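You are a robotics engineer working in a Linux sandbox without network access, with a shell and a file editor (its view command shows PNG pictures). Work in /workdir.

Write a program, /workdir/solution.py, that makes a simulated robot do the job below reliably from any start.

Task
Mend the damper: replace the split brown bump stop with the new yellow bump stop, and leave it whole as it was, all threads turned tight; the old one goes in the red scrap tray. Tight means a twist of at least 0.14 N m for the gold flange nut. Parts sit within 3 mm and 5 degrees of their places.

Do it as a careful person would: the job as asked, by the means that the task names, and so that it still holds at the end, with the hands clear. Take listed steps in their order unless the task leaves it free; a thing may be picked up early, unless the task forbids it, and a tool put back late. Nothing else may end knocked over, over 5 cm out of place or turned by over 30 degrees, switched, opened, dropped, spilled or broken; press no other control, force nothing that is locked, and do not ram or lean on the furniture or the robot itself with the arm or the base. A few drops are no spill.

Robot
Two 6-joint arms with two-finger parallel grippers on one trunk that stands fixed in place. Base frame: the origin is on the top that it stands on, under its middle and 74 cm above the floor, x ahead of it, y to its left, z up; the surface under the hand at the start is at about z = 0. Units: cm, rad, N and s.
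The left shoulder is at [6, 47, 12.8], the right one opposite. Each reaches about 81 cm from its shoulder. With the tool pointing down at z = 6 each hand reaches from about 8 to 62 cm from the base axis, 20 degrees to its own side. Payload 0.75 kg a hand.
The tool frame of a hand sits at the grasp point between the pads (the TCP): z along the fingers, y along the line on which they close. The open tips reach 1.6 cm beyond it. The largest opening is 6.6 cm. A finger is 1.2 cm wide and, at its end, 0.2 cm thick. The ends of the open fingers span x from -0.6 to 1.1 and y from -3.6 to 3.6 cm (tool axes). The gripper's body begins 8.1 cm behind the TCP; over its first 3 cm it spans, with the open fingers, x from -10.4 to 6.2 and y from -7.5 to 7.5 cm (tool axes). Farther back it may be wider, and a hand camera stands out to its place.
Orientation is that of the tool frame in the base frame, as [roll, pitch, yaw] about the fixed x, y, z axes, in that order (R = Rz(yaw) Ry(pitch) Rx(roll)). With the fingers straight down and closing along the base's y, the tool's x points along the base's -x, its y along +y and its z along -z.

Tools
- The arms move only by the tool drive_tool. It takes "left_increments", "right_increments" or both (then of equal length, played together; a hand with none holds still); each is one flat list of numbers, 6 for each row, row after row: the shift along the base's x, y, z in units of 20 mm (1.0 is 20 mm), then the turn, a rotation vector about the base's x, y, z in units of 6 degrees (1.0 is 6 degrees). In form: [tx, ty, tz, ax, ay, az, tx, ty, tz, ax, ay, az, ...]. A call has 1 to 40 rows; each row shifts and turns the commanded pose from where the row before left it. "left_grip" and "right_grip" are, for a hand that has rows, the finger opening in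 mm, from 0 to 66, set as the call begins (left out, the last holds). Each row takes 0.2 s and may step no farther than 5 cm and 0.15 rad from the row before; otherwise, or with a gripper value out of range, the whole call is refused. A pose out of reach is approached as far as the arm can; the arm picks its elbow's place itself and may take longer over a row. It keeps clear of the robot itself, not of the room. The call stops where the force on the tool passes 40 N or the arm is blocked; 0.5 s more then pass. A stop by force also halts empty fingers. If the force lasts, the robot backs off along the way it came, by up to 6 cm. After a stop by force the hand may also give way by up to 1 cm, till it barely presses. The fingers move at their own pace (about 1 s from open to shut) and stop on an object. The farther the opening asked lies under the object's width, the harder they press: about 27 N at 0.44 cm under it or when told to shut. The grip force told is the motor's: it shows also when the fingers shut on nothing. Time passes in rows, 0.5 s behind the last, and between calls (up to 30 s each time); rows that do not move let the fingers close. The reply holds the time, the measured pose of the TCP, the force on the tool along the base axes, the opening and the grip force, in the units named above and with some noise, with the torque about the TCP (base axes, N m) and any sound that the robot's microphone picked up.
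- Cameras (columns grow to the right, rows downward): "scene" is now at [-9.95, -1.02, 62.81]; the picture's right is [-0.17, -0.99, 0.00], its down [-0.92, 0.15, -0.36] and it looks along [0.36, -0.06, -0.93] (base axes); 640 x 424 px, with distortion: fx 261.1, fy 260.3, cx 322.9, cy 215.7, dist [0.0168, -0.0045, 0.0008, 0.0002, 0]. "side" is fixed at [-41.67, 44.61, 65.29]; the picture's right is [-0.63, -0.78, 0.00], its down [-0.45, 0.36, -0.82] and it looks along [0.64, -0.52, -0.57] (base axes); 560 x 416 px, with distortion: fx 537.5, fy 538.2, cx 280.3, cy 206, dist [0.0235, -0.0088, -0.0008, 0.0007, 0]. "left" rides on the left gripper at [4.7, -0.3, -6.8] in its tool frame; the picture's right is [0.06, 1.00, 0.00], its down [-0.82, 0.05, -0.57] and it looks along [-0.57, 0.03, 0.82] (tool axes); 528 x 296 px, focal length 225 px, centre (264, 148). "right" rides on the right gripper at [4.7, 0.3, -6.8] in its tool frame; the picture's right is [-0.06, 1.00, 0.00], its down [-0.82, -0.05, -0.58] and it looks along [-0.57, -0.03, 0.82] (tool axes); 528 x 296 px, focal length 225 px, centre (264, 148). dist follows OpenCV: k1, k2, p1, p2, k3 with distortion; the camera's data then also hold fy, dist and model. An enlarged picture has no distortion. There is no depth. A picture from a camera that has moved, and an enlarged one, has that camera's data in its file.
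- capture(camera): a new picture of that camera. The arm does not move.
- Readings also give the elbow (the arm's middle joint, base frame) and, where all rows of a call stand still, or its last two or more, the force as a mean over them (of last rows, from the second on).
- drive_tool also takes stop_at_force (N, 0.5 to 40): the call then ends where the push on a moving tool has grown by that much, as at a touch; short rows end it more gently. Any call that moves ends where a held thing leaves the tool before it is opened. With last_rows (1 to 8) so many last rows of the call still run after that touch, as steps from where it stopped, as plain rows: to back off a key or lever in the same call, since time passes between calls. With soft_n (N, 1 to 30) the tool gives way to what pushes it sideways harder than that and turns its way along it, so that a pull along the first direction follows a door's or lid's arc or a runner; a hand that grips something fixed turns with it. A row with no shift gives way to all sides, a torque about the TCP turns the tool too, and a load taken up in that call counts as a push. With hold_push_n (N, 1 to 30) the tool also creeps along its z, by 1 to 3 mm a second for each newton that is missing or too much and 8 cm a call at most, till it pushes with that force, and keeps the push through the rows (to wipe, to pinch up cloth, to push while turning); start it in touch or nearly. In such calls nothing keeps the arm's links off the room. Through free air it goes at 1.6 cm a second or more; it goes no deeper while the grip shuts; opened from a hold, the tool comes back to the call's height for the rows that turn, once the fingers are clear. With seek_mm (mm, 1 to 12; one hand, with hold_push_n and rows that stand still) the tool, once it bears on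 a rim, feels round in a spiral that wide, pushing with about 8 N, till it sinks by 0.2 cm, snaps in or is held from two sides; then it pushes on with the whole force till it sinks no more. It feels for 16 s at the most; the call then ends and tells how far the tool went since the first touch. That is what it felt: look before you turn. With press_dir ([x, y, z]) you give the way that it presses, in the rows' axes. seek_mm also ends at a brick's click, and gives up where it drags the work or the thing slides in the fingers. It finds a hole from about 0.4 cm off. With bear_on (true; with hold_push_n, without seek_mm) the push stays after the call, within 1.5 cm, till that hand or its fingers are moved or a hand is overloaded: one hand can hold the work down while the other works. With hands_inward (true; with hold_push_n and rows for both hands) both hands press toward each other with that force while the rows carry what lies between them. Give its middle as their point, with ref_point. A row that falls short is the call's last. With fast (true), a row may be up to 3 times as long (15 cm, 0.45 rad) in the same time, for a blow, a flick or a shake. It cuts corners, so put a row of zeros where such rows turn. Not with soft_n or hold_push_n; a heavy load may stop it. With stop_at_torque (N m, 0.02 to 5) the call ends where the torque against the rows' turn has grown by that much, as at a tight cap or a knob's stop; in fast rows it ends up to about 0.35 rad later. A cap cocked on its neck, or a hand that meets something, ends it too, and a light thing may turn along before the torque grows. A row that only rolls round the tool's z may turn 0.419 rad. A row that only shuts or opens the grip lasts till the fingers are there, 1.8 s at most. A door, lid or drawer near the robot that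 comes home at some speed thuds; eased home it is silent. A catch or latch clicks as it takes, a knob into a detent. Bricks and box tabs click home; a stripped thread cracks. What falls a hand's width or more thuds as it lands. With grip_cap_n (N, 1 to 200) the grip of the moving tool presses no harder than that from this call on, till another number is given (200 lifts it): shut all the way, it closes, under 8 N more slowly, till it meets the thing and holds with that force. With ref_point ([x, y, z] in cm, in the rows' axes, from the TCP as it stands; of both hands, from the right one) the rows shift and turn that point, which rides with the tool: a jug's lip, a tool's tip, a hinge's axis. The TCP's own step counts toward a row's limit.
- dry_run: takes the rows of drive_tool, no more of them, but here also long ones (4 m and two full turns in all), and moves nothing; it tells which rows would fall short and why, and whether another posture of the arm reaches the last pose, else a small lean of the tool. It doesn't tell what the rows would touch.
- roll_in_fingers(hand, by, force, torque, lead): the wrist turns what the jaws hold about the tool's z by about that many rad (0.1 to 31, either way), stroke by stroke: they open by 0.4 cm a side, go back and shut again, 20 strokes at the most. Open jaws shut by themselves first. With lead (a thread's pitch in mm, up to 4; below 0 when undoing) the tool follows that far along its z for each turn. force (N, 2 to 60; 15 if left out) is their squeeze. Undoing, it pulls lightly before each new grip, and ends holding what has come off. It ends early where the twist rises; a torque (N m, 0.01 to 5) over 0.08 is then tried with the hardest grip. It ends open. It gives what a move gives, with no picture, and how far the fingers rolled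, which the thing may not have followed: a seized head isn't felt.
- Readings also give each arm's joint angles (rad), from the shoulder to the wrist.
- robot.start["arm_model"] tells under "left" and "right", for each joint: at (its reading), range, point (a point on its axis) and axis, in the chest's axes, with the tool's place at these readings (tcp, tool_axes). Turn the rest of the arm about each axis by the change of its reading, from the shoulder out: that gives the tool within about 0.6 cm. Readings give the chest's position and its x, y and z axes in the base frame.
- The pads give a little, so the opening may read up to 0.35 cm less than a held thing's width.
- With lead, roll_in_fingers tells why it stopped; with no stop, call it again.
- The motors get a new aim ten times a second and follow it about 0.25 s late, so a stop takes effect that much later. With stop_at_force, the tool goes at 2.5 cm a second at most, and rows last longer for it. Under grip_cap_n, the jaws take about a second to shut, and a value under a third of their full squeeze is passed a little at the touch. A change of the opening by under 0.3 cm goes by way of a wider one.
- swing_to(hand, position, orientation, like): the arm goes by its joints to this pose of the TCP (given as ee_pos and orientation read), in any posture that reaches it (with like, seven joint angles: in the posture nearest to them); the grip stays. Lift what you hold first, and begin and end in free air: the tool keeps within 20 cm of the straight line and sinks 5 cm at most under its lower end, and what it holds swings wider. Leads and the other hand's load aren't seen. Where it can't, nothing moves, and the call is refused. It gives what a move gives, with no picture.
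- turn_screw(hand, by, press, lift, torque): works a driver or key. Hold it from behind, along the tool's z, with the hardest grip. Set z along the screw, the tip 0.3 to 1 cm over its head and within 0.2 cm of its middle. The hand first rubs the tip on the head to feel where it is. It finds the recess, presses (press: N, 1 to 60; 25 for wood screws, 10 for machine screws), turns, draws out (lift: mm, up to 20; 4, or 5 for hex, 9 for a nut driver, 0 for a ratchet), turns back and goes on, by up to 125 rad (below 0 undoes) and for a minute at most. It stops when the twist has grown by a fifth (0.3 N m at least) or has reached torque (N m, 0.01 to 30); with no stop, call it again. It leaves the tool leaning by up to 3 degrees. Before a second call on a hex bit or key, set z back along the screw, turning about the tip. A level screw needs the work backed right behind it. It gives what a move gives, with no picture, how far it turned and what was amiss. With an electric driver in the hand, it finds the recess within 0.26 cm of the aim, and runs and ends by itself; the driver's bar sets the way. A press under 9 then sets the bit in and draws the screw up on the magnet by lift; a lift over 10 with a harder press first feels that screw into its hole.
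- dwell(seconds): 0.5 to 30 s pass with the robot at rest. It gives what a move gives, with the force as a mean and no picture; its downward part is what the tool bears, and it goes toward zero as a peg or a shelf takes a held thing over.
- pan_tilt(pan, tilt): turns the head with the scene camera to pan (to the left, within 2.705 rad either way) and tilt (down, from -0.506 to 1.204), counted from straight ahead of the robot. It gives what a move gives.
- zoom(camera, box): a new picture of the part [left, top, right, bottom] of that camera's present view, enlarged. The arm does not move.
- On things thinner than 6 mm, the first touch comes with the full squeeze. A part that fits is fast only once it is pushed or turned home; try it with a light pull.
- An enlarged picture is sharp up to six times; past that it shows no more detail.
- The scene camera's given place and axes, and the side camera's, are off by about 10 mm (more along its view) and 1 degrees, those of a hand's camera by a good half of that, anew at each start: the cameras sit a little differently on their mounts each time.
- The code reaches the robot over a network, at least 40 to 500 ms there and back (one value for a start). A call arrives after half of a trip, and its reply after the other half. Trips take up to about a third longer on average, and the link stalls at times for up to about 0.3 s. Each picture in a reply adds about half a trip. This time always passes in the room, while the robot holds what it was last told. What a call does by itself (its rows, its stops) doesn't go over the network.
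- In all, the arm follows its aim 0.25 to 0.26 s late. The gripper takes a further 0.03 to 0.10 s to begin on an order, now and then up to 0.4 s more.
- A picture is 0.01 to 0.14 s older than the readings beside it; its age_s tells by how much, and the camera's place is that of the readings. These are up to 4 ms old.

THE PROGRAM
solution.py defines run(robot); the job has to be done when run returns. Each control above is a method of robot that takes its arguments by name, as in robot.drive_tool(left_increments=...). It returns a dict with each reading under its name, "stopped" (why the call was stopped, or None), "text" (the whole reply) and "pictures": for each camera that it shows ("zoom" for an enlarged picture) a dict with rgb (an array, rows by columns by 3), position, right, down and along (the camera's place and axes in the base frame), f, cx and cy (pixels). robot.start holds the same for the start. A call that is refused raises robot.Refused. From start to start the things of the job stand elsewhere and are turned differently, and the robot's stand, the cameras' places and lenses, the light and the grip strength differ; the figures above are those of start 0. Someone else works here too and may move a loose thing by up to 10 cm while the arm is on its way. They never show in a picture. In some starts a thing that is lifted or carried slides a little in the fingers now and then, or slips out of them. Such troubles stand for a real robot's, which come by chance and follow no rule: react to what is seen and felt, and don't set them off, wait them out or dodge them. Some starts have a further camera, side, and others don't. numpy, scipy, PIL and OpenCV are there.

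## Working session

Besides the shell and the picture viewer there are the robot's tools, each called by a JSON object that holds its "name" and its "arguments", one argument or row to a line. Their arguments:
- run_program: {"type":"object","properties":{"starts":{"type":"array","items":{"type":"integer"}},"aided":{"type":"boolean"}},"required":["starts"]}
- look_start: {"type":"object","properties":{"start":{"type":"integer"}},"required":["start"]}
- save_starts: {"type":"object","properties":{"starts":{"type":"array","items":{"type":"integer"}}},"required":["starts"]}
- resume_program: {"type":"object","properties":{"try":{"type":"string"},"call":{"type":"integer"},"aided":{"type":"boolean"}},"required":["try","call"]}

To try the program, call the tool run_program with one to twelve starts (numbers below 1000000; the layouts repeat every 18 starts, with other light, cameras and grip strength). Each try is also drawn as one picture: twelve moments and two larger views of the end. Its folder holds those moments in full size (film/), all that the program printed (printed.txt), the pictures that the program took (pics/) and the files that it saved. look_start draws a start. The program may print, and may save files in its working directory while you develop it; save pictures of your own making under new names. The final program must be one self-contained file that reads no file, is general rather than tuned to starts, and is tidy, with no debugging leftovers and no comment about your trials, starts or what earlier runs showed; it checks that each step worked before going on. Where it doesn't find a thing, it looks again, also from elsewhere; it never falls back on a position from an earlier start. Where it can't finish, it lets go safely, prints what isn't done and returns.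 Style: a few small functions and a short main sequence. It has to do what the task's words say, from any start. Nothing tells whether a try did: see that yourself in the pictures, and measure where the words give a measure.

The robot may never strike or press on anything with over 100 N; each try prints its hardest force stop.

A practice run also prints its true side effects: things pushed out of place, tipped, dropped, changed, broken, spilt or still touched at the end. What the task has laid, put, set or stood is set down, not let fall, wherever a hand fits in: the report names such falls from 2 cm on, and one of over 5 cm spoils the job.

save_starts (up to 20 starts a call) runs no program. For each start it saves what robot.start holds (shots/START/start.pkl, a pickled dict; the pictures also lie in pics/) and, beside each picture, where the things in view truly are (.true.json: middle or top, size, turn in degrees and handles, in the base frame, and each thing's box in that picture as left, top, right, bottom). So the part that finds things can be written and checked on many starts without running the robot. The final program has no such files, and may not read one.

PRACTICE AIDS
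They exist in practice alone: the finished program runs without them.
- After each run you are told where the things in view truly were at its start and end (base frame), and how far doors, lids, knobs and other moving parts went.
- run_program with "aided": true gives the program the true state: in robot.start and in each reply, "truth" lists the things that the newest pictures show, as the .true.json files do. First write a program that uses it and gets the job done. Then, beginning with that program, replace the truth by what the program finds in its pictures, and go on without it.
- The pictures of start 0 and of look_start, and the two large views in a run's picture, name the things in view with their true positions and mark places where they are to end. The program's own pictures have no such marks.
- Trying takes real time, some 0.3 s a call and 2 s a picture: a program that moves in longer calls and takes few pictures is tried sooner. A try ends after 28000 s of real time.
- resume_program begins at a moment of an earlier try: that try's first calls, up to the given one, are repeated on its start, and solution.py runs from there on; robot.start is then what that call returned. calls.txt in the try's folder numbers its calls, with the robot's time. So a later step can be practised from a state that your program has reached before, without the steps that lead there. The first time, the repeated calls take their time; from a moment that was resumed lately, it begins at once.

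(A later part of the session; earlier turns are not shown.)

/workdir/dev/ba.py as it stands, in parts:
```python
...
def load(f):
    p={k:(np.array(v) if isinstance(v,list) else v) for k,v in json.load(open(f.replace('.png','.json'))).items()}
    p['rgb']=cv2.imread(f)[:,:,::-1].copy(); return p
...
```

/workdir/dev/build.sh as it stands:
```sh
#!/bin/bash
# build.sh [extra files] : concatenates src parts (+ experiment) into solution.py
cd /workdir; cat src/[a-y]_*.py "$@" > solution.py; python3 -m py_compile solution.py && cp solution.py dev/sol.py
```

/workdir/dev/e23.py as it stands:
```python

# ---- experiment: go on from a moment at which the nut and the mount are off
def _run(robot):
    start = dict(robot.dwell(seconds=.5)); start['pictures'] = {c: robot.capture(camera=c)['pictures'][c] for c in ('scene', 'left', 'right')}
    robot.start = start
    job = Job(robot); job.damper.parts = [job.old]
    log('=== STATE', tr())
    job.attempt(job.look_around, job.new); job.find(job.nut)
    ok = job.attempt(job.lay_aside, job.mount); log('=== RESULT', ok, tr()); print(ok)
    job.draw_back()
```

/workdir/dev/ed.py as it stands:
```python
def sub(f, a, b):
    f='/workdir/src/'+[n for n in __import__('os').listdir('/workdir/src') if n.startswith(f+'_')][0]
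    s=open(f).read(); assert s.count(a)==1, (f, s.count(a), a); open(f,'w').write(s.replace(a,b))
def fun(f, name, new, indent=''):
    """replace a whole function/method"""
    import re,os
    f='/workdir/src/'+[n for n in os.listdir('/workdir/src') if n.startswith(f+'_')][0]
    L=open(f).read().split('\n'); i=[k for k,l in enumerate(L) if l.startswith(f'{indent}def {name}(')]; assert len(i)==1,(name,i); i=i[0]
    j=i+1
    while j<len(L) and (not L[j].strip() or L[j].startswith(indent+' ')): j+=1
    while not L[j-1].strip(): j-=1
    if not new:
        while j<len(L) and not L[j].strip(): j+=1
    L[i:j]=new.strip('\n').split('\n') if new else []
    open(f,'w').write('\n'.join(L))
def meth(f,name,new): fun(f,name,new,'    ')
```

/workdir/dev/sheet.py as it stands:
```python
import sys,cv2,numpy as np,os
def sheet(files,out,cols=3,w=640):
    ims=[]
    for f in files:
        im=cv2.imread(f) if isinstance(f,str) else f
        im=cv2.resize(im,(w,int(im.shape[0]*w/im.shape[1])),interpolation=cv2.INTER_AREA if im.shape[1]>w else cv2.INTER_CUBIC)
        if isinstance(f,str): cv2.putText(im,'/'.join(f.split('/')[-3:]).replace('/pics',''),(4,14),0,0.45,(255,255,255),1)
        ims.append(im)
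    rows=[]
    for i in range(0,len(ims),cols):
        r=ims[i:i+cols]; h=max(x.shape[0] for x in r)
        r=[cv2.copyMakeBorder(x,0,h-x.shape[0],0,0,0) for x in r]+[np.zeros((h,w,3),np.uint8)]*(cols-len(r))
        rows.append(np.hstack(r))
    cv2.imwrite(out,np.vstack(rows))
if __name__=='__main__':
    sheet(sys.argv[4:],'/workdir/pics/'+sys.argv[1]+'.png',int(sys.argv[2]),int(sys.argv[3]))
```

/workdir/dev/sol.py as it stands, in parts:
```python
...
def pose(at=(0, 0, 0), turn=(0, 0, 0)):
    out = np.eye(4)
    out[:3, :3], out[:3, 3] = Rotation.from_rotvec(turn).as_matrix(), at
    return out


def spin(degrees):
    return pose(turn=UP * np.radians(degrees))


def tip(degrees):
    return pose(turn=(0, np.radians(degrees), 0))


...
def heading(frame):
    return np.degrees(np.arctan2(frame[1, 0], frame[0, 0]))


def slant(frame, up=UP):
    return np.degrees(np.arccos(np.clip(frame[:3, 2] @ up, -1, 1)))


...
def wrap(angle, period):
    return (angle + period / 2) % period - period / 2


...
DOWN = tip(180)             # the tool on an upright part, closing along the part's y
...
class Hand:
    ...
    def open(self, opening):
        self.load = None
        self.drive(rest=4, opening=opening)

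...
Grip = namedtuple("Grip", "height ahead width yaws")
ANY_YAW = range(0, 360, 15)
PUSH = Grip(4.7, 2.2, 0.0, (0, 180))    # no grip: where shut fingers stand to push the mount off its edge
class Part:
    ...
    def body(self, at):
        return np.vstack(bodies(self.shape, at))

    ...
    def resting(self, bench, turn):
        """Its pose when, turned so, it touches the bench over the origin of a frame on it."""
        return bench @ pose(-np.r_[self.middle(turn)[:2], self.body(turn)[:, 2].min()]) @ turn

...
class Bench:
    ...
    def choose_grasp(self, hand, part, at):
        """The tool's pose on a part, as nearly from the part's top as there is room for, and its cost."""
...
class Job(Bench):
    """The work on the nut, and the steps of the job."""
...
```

{"name": "resume_program", "arguments": {
  "try": "runs/034_start82",
  "call": 215,
  "aided": true
}}

```text
start 82: the program ran to its end; ended at 401 s after 60 calls; force stops 0; side effects: none; picture: runs/038_start82/film.png
truly, at the start (base frame, cm): yellow bump stop middle [10.4, -15.0, 2.8], turned 145.0 degrees; top mount middle [23.0, -10.0, 9.2], turned -90.0 degrees; gold flange nut middle [23.0, -10.0, 10.9], turned -90.0 degrees; split brown bump stop middle [23.0, -10.0, 4.6], turned -90.0 degrees; scrap top [24.5, 14.0, 0.4], turned -90.0 degrees; leaflet middle [48.4, 0.3, 13.3], turned -92.0 degrees; red scrap tray middle [24.5, 14.0, 1.8], turned -90.0 degrees
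truly, at the end (base frame, cm): yellow bump stop middle [10.4, -15.0, 2.8], turned 145.0 degrees; top mount middle [26.2, -34.9, 1.2], turned -67.0 degrees; gold flange nut middle [21.0, -26.4, 0.6], turned 112.0 degrees; split brown bump stop middle [16.4, -0.3, 2.8], turned 33.0 degrees; scrap top [24.3, 14.1, 0.4], turned -90.0 degrees; red scrap tray middle [24.3, 14.1, 1.8], turned -90.0 degrees; leaflet middle [48.4, 0.3, 13.3], turned -92.0 degrees; carton of spacers middle [55.5, 42.0, 2.1], turned -83.0 degrees
True
```

```bash
cd /workdir; grep -v -E "NOT TINTED" runs/038_start82/trace.txt | sed -n '/> fetch/,$p' | sed -E "s/\{.*('brown': \([^)]*\)).*\}/\1/" | cut -c1-140 | grep -v choose_ | head -24; dev/build.sh dev/trace.py; awk 'length>120' dev/sol.py | grep -v -E "_S|log\(|_wrap|def tr|pickle|cv2.put|for _n|guess=guess|parts=" | head
```

```text
[20 342s] > fetch left brown stop
[22 342s]    fit9 stop_ 0.89 [ 0.52 16.39  1.11] h-0 s2
[22 342s]    find brown stop [ 0.72 16.67 -0.09] h-0 s2 'brown': ([2.8, 16.7, 2.8], -43.0, 0)
[22 342s] > approach left brown stop
[26 352s]    fit10 stop_ 0.19 [ 3.61 17.52 -1.55] h-0 s0
[26 352s]    fit11 stop_ 0.19 [ 2.33 14.6   2.09] h40 s79
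[26 352s]    fit12 stop_ 0.30 [ 5.04 17.63  4.11] h-180 s175
[28 354s]    fit13 stop_ 0.80 [ 6.65 17.63  0.05] h-0 s1
[28 354s]    survey left brown stop   [ 6.65 17.63  0.05] h-0 s1 'brown': ([2.8, 16.7, 2.8], -43.0, 0)
[32 358s]    fit14 stop_ 0.97 [-1.01  0.51 -0.54  0.77 -1.06  0.  ]
[35 361s]    fit15 stop_ 0.92 [-0.21 -0.26  0.11  0.8  -1.26  0.  ]
[37 363s]    fit16 stop_ 0.93 [-0.12 -0.11  0.08  0.7  -0.94  0.01]
[40 367s]    close_on brown stop  4.35 33.4 [-0.05  0.02 -4.61  0.19  0.37  0.07]
[42 368s]    free_spot left [18.  1.  0.]
[42 368s] > set_down left 
[46 375s]    fit17 stop_ 0.90 [-0.04 -0.08  0.08  0.58  0.56 -0.  ]
[46 375s]    check_load  True [-0.14  0.04 -4.53  0.88 -0.05  0.06]
[48 377s]    fit18 stop_ 0.88 [-0.02 -0.03 -0.02  0.06  0.07 -0.  ]
[48 377s]    check_load  True [-0.17  0.05 -4.55  0.96 -0.09  0.06]
[49 380s]    press  3.05 z 4.5 [ 0.1 -0.4  1.1] [-4.66 10.79 -0.05  0.2   0.36 80.36]
[50 383s]    press  0.43 z 4.07 [0.3 1.4 4.7] [-4.67 10.68 -0.48 -0.22  0.58 80.24]
[51 385s]    press  0.0 z 4.07 [-1.5  1.4  5.5] [-4.66 10.7  -0.48 -0.14  0.48 80.24]
[54 389s]    fit19 stop_ 0.92 [17.97  1.05 -0.68] h75 s1
[54 389s]    survey left brown stop   [17.97  1.05 -0.68] h75 s1 'brown': ([16.4, -0.3, 2.8], 33.0, 0)
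    def __init__(self, robot): self._r, self.start, self.Refused = robot, robot.start, robot.Refused; self.note(robot.start)
```

{"name": "run_program", "arguments": {
  "starts": [82,85,90,91,92,93,94,95,96,97,98,99],
  "aided": false
}}

```text
start 82: the program ran to its end; ended at 614 s after 402 calls; force stops 0; side effects: none; picture: runs/039_start82/film.png
truly, at the start (base frame, cm): yellow bump stop middle [10.4, -15.0, 2.8], turned 145.0 degrees; top mount middle [23.0, -10.0, 9.2], turned -90.0 degrees; gold flange nut middle [23.0, -10.0, 10.9], turned -90.0 degrees; split brown bump stop middle [23.0, -10.0, 4.6], turned -90.0 degrees; scrap top [24.5, 14.0, 0.4], turned -90.0 degrees; leaflet middle [48.4, 0.3, 13.3], turned -92.0 degrees; red scrap tray middle [24.5, 14.0, 1.8], turned -90.0 degrees
truly, at the end (base frame, cm): yellow bump stop middle [23.0, -10.0, 4.6], turned 124.0 degrees; top mount middle [23.0, -10.0, 9.2], turned -91.0 degrees; gold flange nut middle [23.0, -10.0, 10.9], turned 67.0 degrees; split brown bump stop middle [23.4, 14.4, 3.2], turned -42.0 degrees; scrap top [24.5, 14.0, 0.4], turned -90.0 degrees; red scrap tray middle [24.5, 14.0, 1.8], turned -90.0 degrees; leaflet middle [48.4, 0.3, 13.3], turned -92.0 degrees; carton of spacers middle [55.5, 42.0, 2.1], turned -83.0 degrees

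start 85: the program ran to its end; ended at 320 s after 206 calls; force stops 0; side effects: none; picture: runs/039_start85/film.png
truly, at the start (base frame, cm): yellow bump stop middle [21.1, -24.4, 2.8], turned 105.0 degrees; top mount middle [18.0, -10.0, 9.2], turned -90.0 degrees; gold flange nut middle [18.0, -10.0, 10.9], turned -90.0 degrees; split brown bump stop middle [18.0, -10.0, 4.6], turned -90.0 degrees; scrap top [19.5, 14.0, 0.4], turned -90.0 degrees; carton of spacers middle [50.5, 42.0, 2.1], turned -83.0 degrees; carton of gaiters middle [59.0, 44.0, 1.5], turned -87.0 degrees; carton of split pins middle [59.0, -52.0, 1.5], turned -94.0 degrees; carton of bushes middle [59.5, 33.0, 1.8], turned -92.0 degrees; carton of grommets middle [58.0, -63.5, 1.8], turned -85.0 degrees; leaflet middle [40.7, -5.1, 13.3], turned -93.0 degrees
truly, at the end (base frame, cm): yellow bump stop middle [21.1, -24.4, 2.8], turned 105.0 degrees; top mount middle [2.3, -10.5, 1.2], turned -95.0 degrees; gold flange nut middle [5.2, -18.6, 0.6], turned 150.0 degrees; split brown bump stop middle [18.0, -10.0, 4.6], turned -90.0 degrees; scrap top [19.5, 14.0, 0.4], turned -90.0 degrees; red scrap tray middle [19.5, 14.0, 1.8], turned -90.0 degrees; leaflet middle [40.7, -5.1, 13.3], turned -93.0 degrees; carton of spacers middle [50.5, 42.0, 2.1], turned -83.0 degrees; carton of bushes middle [59.5, 33.0, 1.8], turned -92.0 degrees; carton of gaiters middle [59.0, 44.0, 1.5], turned -87.0 degrees
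lay_aside: the mount slipped out of the fingers
lay_aside: the mount lies where the hand cannot get at it
lay_aside: the mount lies where the hand cannot get at it
lay_aside: the mount lies where the hand cannot get at it
lay_aside: the mount lies where the hand cannot get at it
lay_aside: the mount lies where the hand cannot get at it
Not done: lay aside (mount)
Not done: scrap (brown stop)
Not done: refit (yellow stop)
Not done: refit (mount)
Not done: screw on (nut)

start 90: the program ran to its end; ended at 603 s after 416 calls; force stops 0; side effects: none; picture: runs/039_start90/film.png
truly, at the start (base frame, cm): yellow bump stop middle [25.5, -19.5, 2.8], turned -28.0 degrees; top mount middle [18.0, 0.0, 9.2], turned -90.0 degrees; gold flange nut middle [18.0, 0.0, 10.9], turned -90.0 degrees; split brown bump stop middle [18.0, 0.0, 4.6], turned -90.0 degrees; scrap top [19.5, 24.0, 0.4], turned -90.0 degrees; leaflet middle [45.5, -11.2, 13.3], turned -74.0 degrees; red scrap tray middle [19.5, 24.0, 1.8], turned -90.0 degrees
truly, at the end (base frame, cm): yellow bump stop middle [18.0, 0.0, 4.6], turned -30.0 degrees; top mount middle [18.0, 0.0, 9.2], turned -92.0 degrees; gold flange nut middle [18.0, 0.0, 10.9], turned 18.0 degrees; split brown bump stop middle [18.8, 22.7, 3.2], turned 59.0 degrees; scrap top [19.5, 24.0, 0.4], turned -90.0 degrees; red scrap tray middle [19.5, 24.0, 1.8], turned -90.0 degrees; leaflet middle [45.5, -11.2, 13.3], turned -74.0 degrees; carton of spacers middle [50.5, 52.0, 2.1], turned -83.0 degrees; carton of bushes middle [59.5, 43.0, 1.8], turned -92.0 degrees; carton of split pins middle [59.0, -42.0, 1.5], turned -94.0 degrees

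start 91: the program ran to its end; ended at 731 s after 487 calls; force stops 0; side effects: none; picture: runs/039_start91/film.png
truly, at the start (base frame, cm): yellow bump stop middle [16.5, -20.5, 2.8], turned -179.0 degrees; top mount middle [18.0, -10.0, 9.2], turned -90.0 degrees; gold flange nut middle [18.0, -10.0, 10.9], turned -90.0 degrees; split brown bump stop middle [18.0, -10.0, 4.6], turned -90.0 degrees; scrap top [19.5, 14.0, 0.4], turned -90.0 degrees; leaflet middle [38.6, -1.2, 13.3], turned -89.0 degrees; carton of spacers middle [50.5, 42.0, 2.1], turned -83.0 degrees; carton of gaiters middle [59.0, 44.0, 1.5], turned -87.0 degrees; carton of bushes middle [59.5, 33.0, 1.8], turned -92.0 degrees
truly, at the end (base frame, cm): yellow bump stop middle [18.0, -10.0, 4.6], turned -176.0 degrees; top mount middle [18.0, -10.0, 9.2], turned -91.0 degrees; gold flange nut middle [18.0, -10.0, 10.9], turned -106.0 degrees; split brown bump stop middle [19.1, 14.2, 3.2], turned -52.0 degrees; scrap top [19.5, 14.0, 0.4], turned -90.0 degrees; red scrap tray middle [19.5, 14.0, 1.8], turned -90.0 degrees; leaflet middle [38.6, -1.2, 13.3], turned -89.0 degrees; carton of spacers middle [50.5, 42.0, 2.1], turned -83.0 degrees; carton of bushes middle [59.5, 33.0, 1.8], turned -92.0 degrees
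screw_on: the nut has not caught the thread

start 92: the program ran to its end; ended at 680 s after 392 calls; force stops 0; side effects: none; picture: runs/039_start92/film.png
truly, at the start (base frame, cm): yellow bump stop middle [27.3, -6.1, 2.8], turned 126.0 degrees; top mount middle [18.0, -10.0, 9.2], turned -90.0 degrees; gold flange nut middle [18.0, -10.0, 10.9], turned -90.0 degrees; split brown bump stop middle [18.0, -10.0, 4.6], turned -90.0 degrees; scrap top [19.5, 14.0, 0.4], turned -90.0 degrees; red scrap tray middle [19.5, 14.0, 1.8], turned -90.0 degrees; leaflet middle [50.0, -8.7, 13.3], turned -88.0 degrees
truly, at the end (base frame, cm): yellow bump stop middle [18.0, -10.0, 4.6], turned 109.0 degrees; top mount middle [18.0, -10.0, 9.2], turned -91.0 degrees; gold flange nut middle [18.0, -10.0, 10.9], turned 13.0 degrees; split brown bump stop middle [19.1, 13.2, 3.2], turned -34.0 degrees; scrap top [19.6, 13.9, 0.4], turned -90.0 degrees; red scrap tray middle [19.6, 13.9, 1.8], turned -90.0 degrees; leaflet middle [50.0, -8.7, 13.3], turned -88.0 degrees; carton of spacers middle [50.5, 42.0, 2.1], turned -83.0 degrees; carton of bushes middle [59.5, 33.0, 1.8], turned -92.0 degrees

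start 93: the program ran to its end; ended at 610 s after 405 calls; force stops 0; side effects: none; picture: runs/039_start93/film.png
truly, at the start (base frame, cm): yellow bump stop middle [3.7, -24.2, 2.8], turned -179.0 degrees; top mount middle [23.0, -5.0, 9.2], turned -90.0 degrees; gold flange nut middle [23.0, -5.0, 10.9], turned -90.0 degrees; split brown bump stop middle [23.0, -5.0, 4.6], turned -90.0 degrees; scrap top [24.5, 19.0, 0.4], turned -90.0 degrees; red scrap tray middle [24.5, 19.0, 1.8], turned -90.0 degrees; leaflet middle [55.7, -0.2, 13.3], turned -83.0 degrees
truly, at the end (base frame, cm): yellow bump stop middle [23.0, -5.0, 4.6], turned -180.0 degrees; top mount middle [23.0, -5.0, 9.2], turned -91.0 degrees; gold flange nut middle [23.0, -5.0, 10.9], turned 126.0 degrees; split brown bump stop middle [23.9, 18.6, 3.2], turned -44.0 degrees; scrap top [24.5, 19.0, 0.4], turned -90.0 degrees; red scrap tray middle [24.5, 19.0, 1.8], turned -90.0 degrees; leaflet middle [55.7, -0.2, 13.3], turned -83.0 degrees; carton of spacers middle [55.5, 47.0, 2.1], turned -83.0 degrees

start 94: the program ran to its end; ended at 735 s after 388 calls; force stops 0; side effects: none; picture: runs/039_start94/film.png
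truly, at the start (base frame, cm): yellow bump stop middle [0.1, -13.2, 2.8], turned -63.0 degrees; top mount middle [18.0, -10.0, 9.2], turned -90.0 degrees; gold flange nut middle [18.0, -10.0, 10.9], turned -90.0 degrees; split brown bump stop middle [18.0, -10.0, 4.6], turned -90.0 degrees; scrap top [19.5, 14.0, 0.4], turned -90.0 degrees; carton of spacers middle [50.5, 42.0, 2.1], turned -83.0 degrees; carton of gaiters middle [59.0, 44.0, 1.5], turned -87.0 degrees; leaflet middle [52.2, -6.9, 13.3], turned -91.0 degrees; carton of bushes middle [59.5, 33.0, 1.8], turned -92.0 degrees; carton of split pins middle [59.0, -52.0, 1.5], turned -94.0 degrees
truly, at the end (base frame, cm): yellow bump stop middle [18.0, -10.0, 4.6], turned -19.0 degrees; top mount middle [18.0, -10.0, 9.2], turned -90.0 degrees; gold flange nut middle [18.0, -10.0, 10.9], turned 15.0 degrees; split brown bump stop middle [18.6, 13.3, 3.2], turned -45.0 degrees; scrap top [19.5, 14.0, 0.4], turned -90.0 degrees; red scrap tray middle [19.5, 14.0, 1.8], turned -90.0 degrees; leaflet middle [52.2, -6.9, 13.3], turned -91.0 degrees; carton of spacers middle [50.5, 42.0, 2.1], turned -83.0 degrees; carton of bushes middle [59.5, 33.0, 1.8], turned -92.0 degrees

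start 95: the program ran to its end; ended at 640 s after 431 calls; force stops 0; side effects: none; picture: runs/039_start95/film.png
truly, at the start (base frame, cm): yellow bump stop middle [23.3, 4.6, 2.8], turned -135.0 degrees; top mount middle [23.0, -5.0, 9.2], turned -90.0 degrees; gold flange nut middle [23.0, -5.0, 10.9], turned -90.0 degrees; split brown bump stop middle [23.0, -5.0, 4.6], turned -90.0 degrees; scrap top [24.5, 19.0, 0.4], turned -90.0 degrees; red scrap tray middle [24.5, 19.0, 1.8], turned -90.0 degrees; leaflet middle [54.3, 5.7, 13.3], turned -73.0 degrees
truly, at the end (base frame, cm): yellow bump stop middle [23.0, -5.0, 4.6], turned 146.0 degrees; top mount middle [23.0, -5.0, 9.2], turned -89.0 degrees; gold flange nut middle [23.0, -5.0, 10.9], turned 132.0 degrees; split brown bump stop middle [23.4, 17.7, 3.2], turned -31.0 degrees; scrap top [24.5, 19.0, 0.4], turned -90.0 degrees; red scrap tray middle [24.5, 19.0, 1.8], turned -90.0 degrees; leaflet middle [54.3, 5.7, 13.3], turned -73.0 degrees; carton of spacers middle [55.5, 47.0, 2.1], turned -83.0 degrees
refit: the yellow stop is not where it should be
refit: the mount slipped out of the fingers

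start 96: the program ran to its end; ended at 744 s after 445 calls; force stops 0; side effects: none; picture: runs/039_start96/film.png
truly, at the start (base frame, cm): yellow bump stop middle [26.8, -18.0, 2.8], turned -48.0 degrees; top mount middle [23.0, -10.0, 9.2], turned -90.0 degrees; gold flange nut middle [23.0, -10.0, 10.9], turned -90.0 degrees; split brown bump stop middle [23.0, -10.0, 4.6], turned -90.0 degrees; scrap top [24.5, 14.0, 0.4], turned -90.0 degrees; leaflet middle [49.1, -1.8, 13.3], turned -100.0 degrees; red scrap tray middle [24.5, 14.0, 1.8], turned -90.0 degrees
truly, at the end (base frame, cm): yellow bump stop middle [23.0, -10.0, 4.6], turned 14.0 degrees; top mount middle [23.0, -10.1, 9.2], turned -91.0 degrees; gold flange nut middle [23.0, -10.0, 10.9], turned 70.0 degrees; split brown bump stop middle [23.9, 13.5, 3.2], turned -61.0 degrees; scrap top [24.6, 13.9, 0.4], turned -90.0 degrees; red scrap tray middle [24.6, 13.9, 1.8], turned -90.0 degrees; leaflet middle [49.1, -1.8, 13.3], turned -100.0 degrees; carton of spacers middle [55.5, 42.0, 2.1], turned -83.0 degrees
lay_aside: the mount slipped out of the fingers
lay_aside: the mount is not where it should be

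start 97: the program ran to its end; ended at 713 s after 429 calls; force stops 0; side effects: none; picture: runs/039_start97/film.png
truly, at the start (base frame, cm): yellow bump stop middle [8.3, -9.6, 2.8], turned 75.0 degrees; top mount middle [18.0, -5.0, 9.2], turned -90.0 degrees; gold flange nut middle [18.0, -5.0, 10.9], turned -90.0 degrees; split brown bump stop middle [18.0, -5.0, 4.6], turned -90.0 degrees; scrap top [19.5, 19.0, 0.4], turned -90.0 degrees; leaflet middle [46.2, 7.4, 13.3], turned -90.0 degrees; red scrap tray middle [19.5, 19.0, 1.8], turned -90.0 degrees; carton of bushes middle [59.5, 38.0, 1.8], turned -92.0 degrees
truly, at the end (base frame, cm): yellow bump stop middle [18.0, -5.0, 4.6], turned 90.0 degrees; top mount middle [18.0, -5.0, 9.2], turned -90.0 degrees; gold flange nut middle [18.0, -5.0, 10.9], turned 78.0 degrees; split brown bump stop middle [18.8, 18.9, 3.2], turned -99.0 degrees; scrap top [19.5, 19.0, 0.4], turned -90.0 degrees; red scrap tray middle [19.5, 19.0, 1.8], turned -90.0 degrees; leaflet middle [46.2, 7.4, 13.3], turned -90.0 degrees; carton of spacers middle [50.5, 47.0, 2.1], turned -83.0 degrees; carton of bushes middle [59.5, 38.0, 1.8], turned -92.0 degrees

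start 98: the program ran to its end; ended at 766 s after 467 calls; force stops 0; side effects: none; picture: runs/039_start98/film.png
truly, at the start (base frame, cm): yellow bump stop middle [26.0, -14.5, 2.8], turned 147.0 degrees; top mount middle [23.0, -5.0, 9.2], turned -90.0 degrees; gold flange nut middle [23.0, -5.0, 10.9], turned -90.0 degrees; split brown bump stop middle [23.0, -5.0, 4.6], turned -90.0 degrees; scrap top [24.5, 19.0, 0.4], turned -90.0 degrees; leaflet middle [44.7, -2.7, 13.3], turned -93.0 degrees; red scrap tray middle [24.5, 19.0, 1.8], turned -90.0 degrees
truly, at the end (base frame, cm): yellow bump stop middle [23.0, -5.0, 4.6], turned -132.0 degrees; top mount middle [23.0, -5.1, 9.2], turned -93.0 degrees; gold flange nut middle [23.0, -5.0, 10.9], turned -3.0 degrees; split brown bump stop middle [23.9, 18.4, 3.2], turned -81.0 degrees; scrap top [24.5, 19.0, 0.4], turned -90.0 degrees; red scrap tray middle [24.5, 19.0, 1.8], turned -90.0 degrees; leaflet middle [44.7, -2.7, 13.3], turned -93.0 degrees; carton of spacers middle [55.5, 47.0, 2.1], turned -83.0 degrees

start 99: the program ran to its end; ended at 609 s after 397 calls; force stops 0; side effects: none; picture: runs/039_start99/film.png
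truly, at the start (base frame, cm): yellow bump stop middle [23.4, -17.3, 2.8], turned 62.0 degrees; top mount middle [18.0, -10.0, 9.2], turned -90.0 degrees; gold flange nut middle [18.0, -10.0, 10.9], turned -90.0 degrees; split brown bump stop middle [18.0, -10.0, 4.6], turned -90.0 degrees; scrap top [19.5, 14.0, 0.4], turned -90.0 degrees; leaflet middle [47.0, -5.9, 13.3], turned -98.0 degrees; red scrap tray middle [19.5, 14.0, 1.8], turned -90.0 degrees
truly, at the end (base frame, cm): yellow bump stop middle [18.0, -10.0, 4.6], turned 72.0 degrees; top mount middle [18.0, -10.0, 9.2], turned -90.0 degrees; gold flange nut middle [18.0, -10.0, 10.9], turned -102.0 degrees; split brown bump stop middle [18.6, 13.5, 3.2], turned -47.0 degrees; scrap top [19.6, 13.9, 0.4], turned -90.0 degrees; red scrap tray middle [19.6, 13.9, 1.8], turned -90.0 degrees; leaflet middle [47.0, -5.9, 13.3], turned -98.0 degrees; carton of spacers middle [50.5, 42.0, 2.1], turned -83.0 degrees; carton of bushes middle [59.5, 33.0, 1.8], turned -92.0 degrees
```

```bash
cd /workdir; grep -v -E "NOT TINTED|fit[0-9]" runs/039_start85/trace.txt | sed -n '/> lay_aside mount/,$p' | cut -c1-150 | head -32; python3 dev/sheet.py a 2 560 runs/039_start85/film/11_*.png $(ls runs/039_start85/pics/*zoom.png | tail -1)
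```

```text
[114 179s] > lay_aside mount
[114 179s] > take_off right mount
[114 179s]    choose_grasp right mount  [17.77 -9.08 10.6   0.77 -2.6   1.3 ] 9
[122 189s]    inspect right mount 8.0 -0.1
[128 198s]    close_on mount  4.77 21.7 [-0.05  0.03 -2.52 -0.18  0.1   0.2 ]
[130 201s]    free_spot right [ 11.5  -24.5    0.18]
[130 201s] > set_down right 
[130 201s]    choose_rest right  [ 11.5  -24.5    0.18] h-0 s3 tool [ 11.42 -24.61   2.7    1.71  -2.93  -0.16]
[132 205s] STOP stopped in row 9 (right hand): the held thing left the tool; the commanded pose is now the measured one [26.93, 23.56, 26.05] [13.07, 
[132 205s] TROUBLE in set_down right  the mount slipped out of the fingers
[132 205s] TROUBLE in lay_aside mount the mount slipped out of the fingers
[132 205s] > draw_back 
[142 223s]    recheck right mount ['brown stop'] {}
[142 223s] > lay_aside mount
[142 223s] > fetch right mount
[145 227s]    find mount [ 2.65 -9.01  0.18] h-4 s2 {}
[145 227s]    choose_grasp right mount  [  3.16  -9.09   2.61  50.93  -3.55 168.63] 1470
[145 227s]    choose_grasp left mount  [  2.02  -9.01   2.59  -0.3  -36.37  -4.52] 1991
[145 227s] > approach right mount
[146 229s]    choose_grasp right mount  [  3.16  -9.09   2.61  50.93  -3.55 168.63] 1470
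[146 229s] TROUBLE in approach right mount the mount lies where the hand cannot get at it
[146 229s] TROUBLE in fetch right mount the mount lies where the hand cannot get at it
[146 229s] TROUBLE in lay_aside mount the mount lies where the hand cannot get at it
[146 229s] > draw_back 
[156 244s]    recheck right mount ['brown stop'] {}
[156 244s] > lay_aside mount
[156 244s] > fetch right mount
[159 248s]    find mount [ 2.65 -9.01  0.18] h-4 s2 {}
[159 248s]    choose_grasp right mount  [  3.16  -9.09   2.61  50.98  -3.59 168.63] 1470
[159 248s]    choose_grasp left mount  [  2.02  -9.01   2.59  -0.27 -36.34  -4.52] 1995
[159 248s] > approach right mount
[160 251s]    choose_grasp right mount  [  3.16  -9.09   2.61  50.98  -3.59 168.63] 1470
```

View /workdir/pics/a.png

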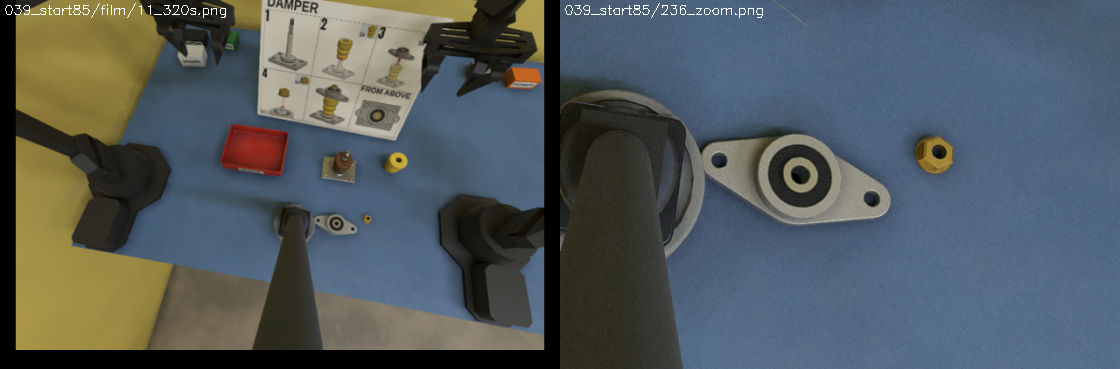

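```bash
cd /workdir && cp -r src dev/src_v6 && dev/build.sh && cp dev/sol.py dev/sol_old.py && python3 - <<'E'
import sys
sys.path.insert(0,'dev')
from ed import sub
sub('g','''grips={0: Grip(1.6, 1.0, 4.8, (0, 180)), 98''','''grips={0: Grip(1.6, 1.0, 4.8, ANY_YAW), 98''')
sub('g','''                cost += 15 * (part is self.mount and yaw == 180)    # so that it goes back the way round it was
                if grip is PUSH:
                    cost = slant(tool @ DOWN) + 100 * (lean < 0)    # from this side the camera faces the part
''','''                if grip is PUSH:
                    cost = slant(tool @ DOWN) + 100 * (lean < 0)    # from this side the camera faces the part
                elif part is self.mount:
                    cost += {0: 0, 180: 15}.get(yaw, 80)            # held so, it goes back the way round it was
''')
sub('g','''            if helper is hand and slant(DOWN @ hand.held) <= part.lean:
                return
''','''            across = part is self.mount and abs(wrap(heading(DOWN @ helper.held), 180)) > 10
            if helper is hand and slant(DOWN @ hand.held) <= part.lean and not across:
                return
''')
E
dev/build.sh; cat > dev/t32.py <<'E'
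import sys; sys.path.insert(0,'/workdir/dev')
import pickle,glob,numpy as np,importlib
from multiprocessing import Pool
S=importlib.import_module(sys.argv[1])
class R: start=pickle.load(open(sorted(glob.glob('shots/*/start.pkl'))[0],'rb')); Refused=Exception
job=S.Job(R); D=S.pose((18,-10,0)); job.damper.frames={job.left:D,job.right:D}; job.damper.parts=[job.old]
job.tray=S.pose((19.5,14,0)); job.backdrop=np.array([(33+z/2,y,z) for y in range(-22,13,2) for z in range(0,28,4)])
def one(a):
    name,tilt,x,y,yaw=a; p=getattr(job,name); at=p.resting(S.pose((x,y,0)),S.spin(yaw)@S.tip(tilt)); b=p.body(at)
    if np.hypot(b[:,0],b[:,1]).min()<5 or np.hypot(x,y)<5 or (np.all(np.abs(b[:,:2]-(18,-10))<(3.4,4.6),axis=1)).any() or (np.all(np.abs(b[:,:2]-(19.5,14))<(6.5,8.5),axis=1)).any() or b[:,0].max()>33: return None
    return min(job.choose_grasp(h,p,at)[1] for h in (job.right,job.left))
xs=range(30,-7,-4); ys=range(6,-35,-4); cases=[c.split(':') for c in sys.argv[2:]]; maps=[]
with Pool(4) as P:
    for n,t in cases:
        yaws=(0,45,90,135) if int(t)%180==0 and n=='mount' else (0,90,180,270) if int(t)%180 else (10,)
        r=np.array(P.map(one,[(n,int(t),x,y,w) for x in xs for y in ys for w in yaws]),float).reshape(len(xs),len(ys),-1)
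        maps.append([''.join(' ' if np.isnan(c).all() else str((c>1400).sum()) if (c>1400).any() else '+' if (c>1000).any() else '.' for c in row) for row in r])
        print(n,t,'hopeless %.0f%%'%(100*(r>1400).sum()/np.isfinite(r).sum()),end=' | ')
print()
for i,x in enumerate(xs): print('%3d'%x,'  |  '.join(m[i] for m in maps))
E
time (python3 dev/t32.py sol_old mount:0; python3 dev/t32.py sol mount:0 mount:180 mount:98 nut:0 nut:180 new:0)
```

```text
mount 0 hopeless 2% | 
 30 ...........
 26  ..+++.....
 22  ..   .....
 18  ..   .....
 14  ++   .....
 10 ..+1++.....
  6 1  1+.....1
  2     .......
 -2     .......
 -6 +  +.......
mount 0 hopeless 0% | mount 180 hopeless 17% | mount 98 hopeless 1% | nut 0 hopeless 0% | nut 180 hopeless 0% | new 0 hopeless 0% | 
 30 ...........  |  11111111...  |  +..........  |  ...........  |  ...........  |  ...........
 26  ..........  |   2.222.....  |   +.........  |   ..........  |   ..........  |   ..........
 22  ..   .....  |   1+   +....  |   +.   .....  |   ..   .....  |   ..   .....  |   ..   .....
 18  ..   .....  |   11   1....  |   +.   .....  |   +.   .....  |   ..   .....  |   ..   .....
 14  ..   .....  |   21   +....  |   +.   .....  |   ..   .....  |   ..   .....  |   ..   .....
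 10 ...+.......  |  122322.....  |  1++++......  |  +...+......  |  +..........  |  ...........
  6 .  ........  |  2  31.....1  |  1  2+......  |  .+++.......  |  ...........  |  .  ........
  2     .......  |      1......  |      +......  |  +  ........  |  .  ........  |      .......
 -2     .......  |      +......  |      +......  |  .  ........  |  .  ........  |      .......
 -6 .  ........  |  1  1.......  |  .  ........  |  ...........  |  ...........  |  .  ........
real	2m19.334s
user	4m26.254s
sys	0m0.290s
```

```bash
cd /workdir && dev/build.sh dev/trace.py dev/e23.py
```

```text
(no output)
```

{"name": "resume_program", "arguments": {
  "try": "runs/039_start85",
  "call": 137,
  "aided": true
}}

```text
start 85: the program ran to its end; ended at 327 s after 87 calls; force stops 0; side effects: none; picture: runs/040_start85/film.png
truly, at the start (base frame, cm): yellow bump stop middle [21.1, -24.4, 2.8], turned 105.0 degrees; top mount middle [18.0, -10.0, 9.2], turned -90.0 degrees; gold flange nut middle [18.0, -10.0, 10.9], turned -90.0 degrees; split brown bump stop middle [18.0, -10.0, 4.6], turned -90.0 degrees; scrap top [19.5, 14.0, 0.4], turned -90.0 degrees; carton of spacers middle [50.5, 42.0, 2.1], turned -83.0 degrees; carton of gaiters middle [59.0, 44.0, 1.5], turned -87.0 degrees; carton of split pins middle [59.0, -52.0, 1.5], turned -94.0 degrees; carton of bushes middle [59.5, 33.0, 1.8], turned -92.0 degrees; carton of grommets middle [58.0, -63.5, 1.8], turned -85.0 degrees; leaflet middle [40.7, -5.1, 13.3], turned -93.0 degrees
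truly, at the end (base frame, cm): yellow bump stop middle [21.1, -24.4, 2.8], turned 105.0 degrees; top mount middle [11.8, -25.6, 1.2], turned -97.0 degrees; gold flange nut middle [5.2, -18.6, 0.6], turned 150.0 degrees; split brown bump stop middle [18.0, -10.0, 4.6], turned -90.0 degrees; scrap top [19.5, 14.0, 0.4], turned -90.0 degrees; red scrap tray middle [19.5, 14.0, 1.8], turned -90.0 degrees; leaflet middle [40.7, -5.1, 13.3], turned -93.0 degrees; carton of spacers middle [50.5, 42.0, 2.1], turned -83.0 degrees; carton of bushes middle [59.5, 33.0, 1.8], turned -92.0 degrees; carton of gaiters middle [59.0, 44.0, 1.5], turned -87.0 degrees
True
```

```bash
cd /workdir && grep -v -E "NOT TINTED|fit[0-9]" runs/040_start85/trace.txt | sed -n '/> lay_aside/,$p' | sed -E "s/\{.*('mount': \([^)]*\)).*\}/\1/" | cut -c1-130 | grep -E "choose_grasp right|close_on|survey|TROUBLE|STOP|SOUND|RESULT"; dev/build.sh dev/trace.py
```

```text
[25 230s]    choose_grasp right mount  [  2.81  -9.18   2.63   5.89  13.31 -33.93] 164
[26 237s]    choose_grasp right mount  [  2.81  -9.18   2.63   5.89  13.31 -33.93] 164
[29 242s]    survey right mount   [ 2.34 -9.29 -0.13] h-3 s3 'mount': ([2.3, -10.5, 1.2], -95.0, 0)
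[29 242s]    choose_grasp right mount  [  2.44  -9.62   2.41  11.16  16.75 -47.41] 163
[39 252s]    close_on mount  4.74 22.4 [  0.61   0.1   -2.49  -8.13 -19.02  44.81]
[54 277s]    survey right mount   [ 34.46 -34.29  -0.46] h-19 s3 'mount': ([34.3, -33.7, 1.2], -111.0, 0)
[54 277s]    choose_grasp right mount  [ 34.35 -34.23   2.13  -0.82  -2.78 -19.25] 12
[55 280s]    choose_grasp right mount  [ 34.35 -34.23   2.13  -0.82  -2.78 -19.25] 12
[59 286s]    survey right mount   [ 35.1  -33.65   0.05] h-19 s3 'mount': ([34.3, -33.7, 1.2], -111.0, 0)
[59 286s]    choose_grasp right mount  [ 34.97 -33.65   2.65   0.4   -2.97 -18.56] 9
[69 296s]    close_on mount  4.77 21.8 [ 0.01  0.04 -2.57  0.39  0.19  0.16]
[82 318s]    survey right mount   [ 11.93 -24.32   0.03] h-5 s3 'mount': ([11.8, -25.6, 1.2], -97.0, 0)
[82 318s] === RESULT True 'mount': ([11.8, -25.6, 1.2], -97.0, 0)
```

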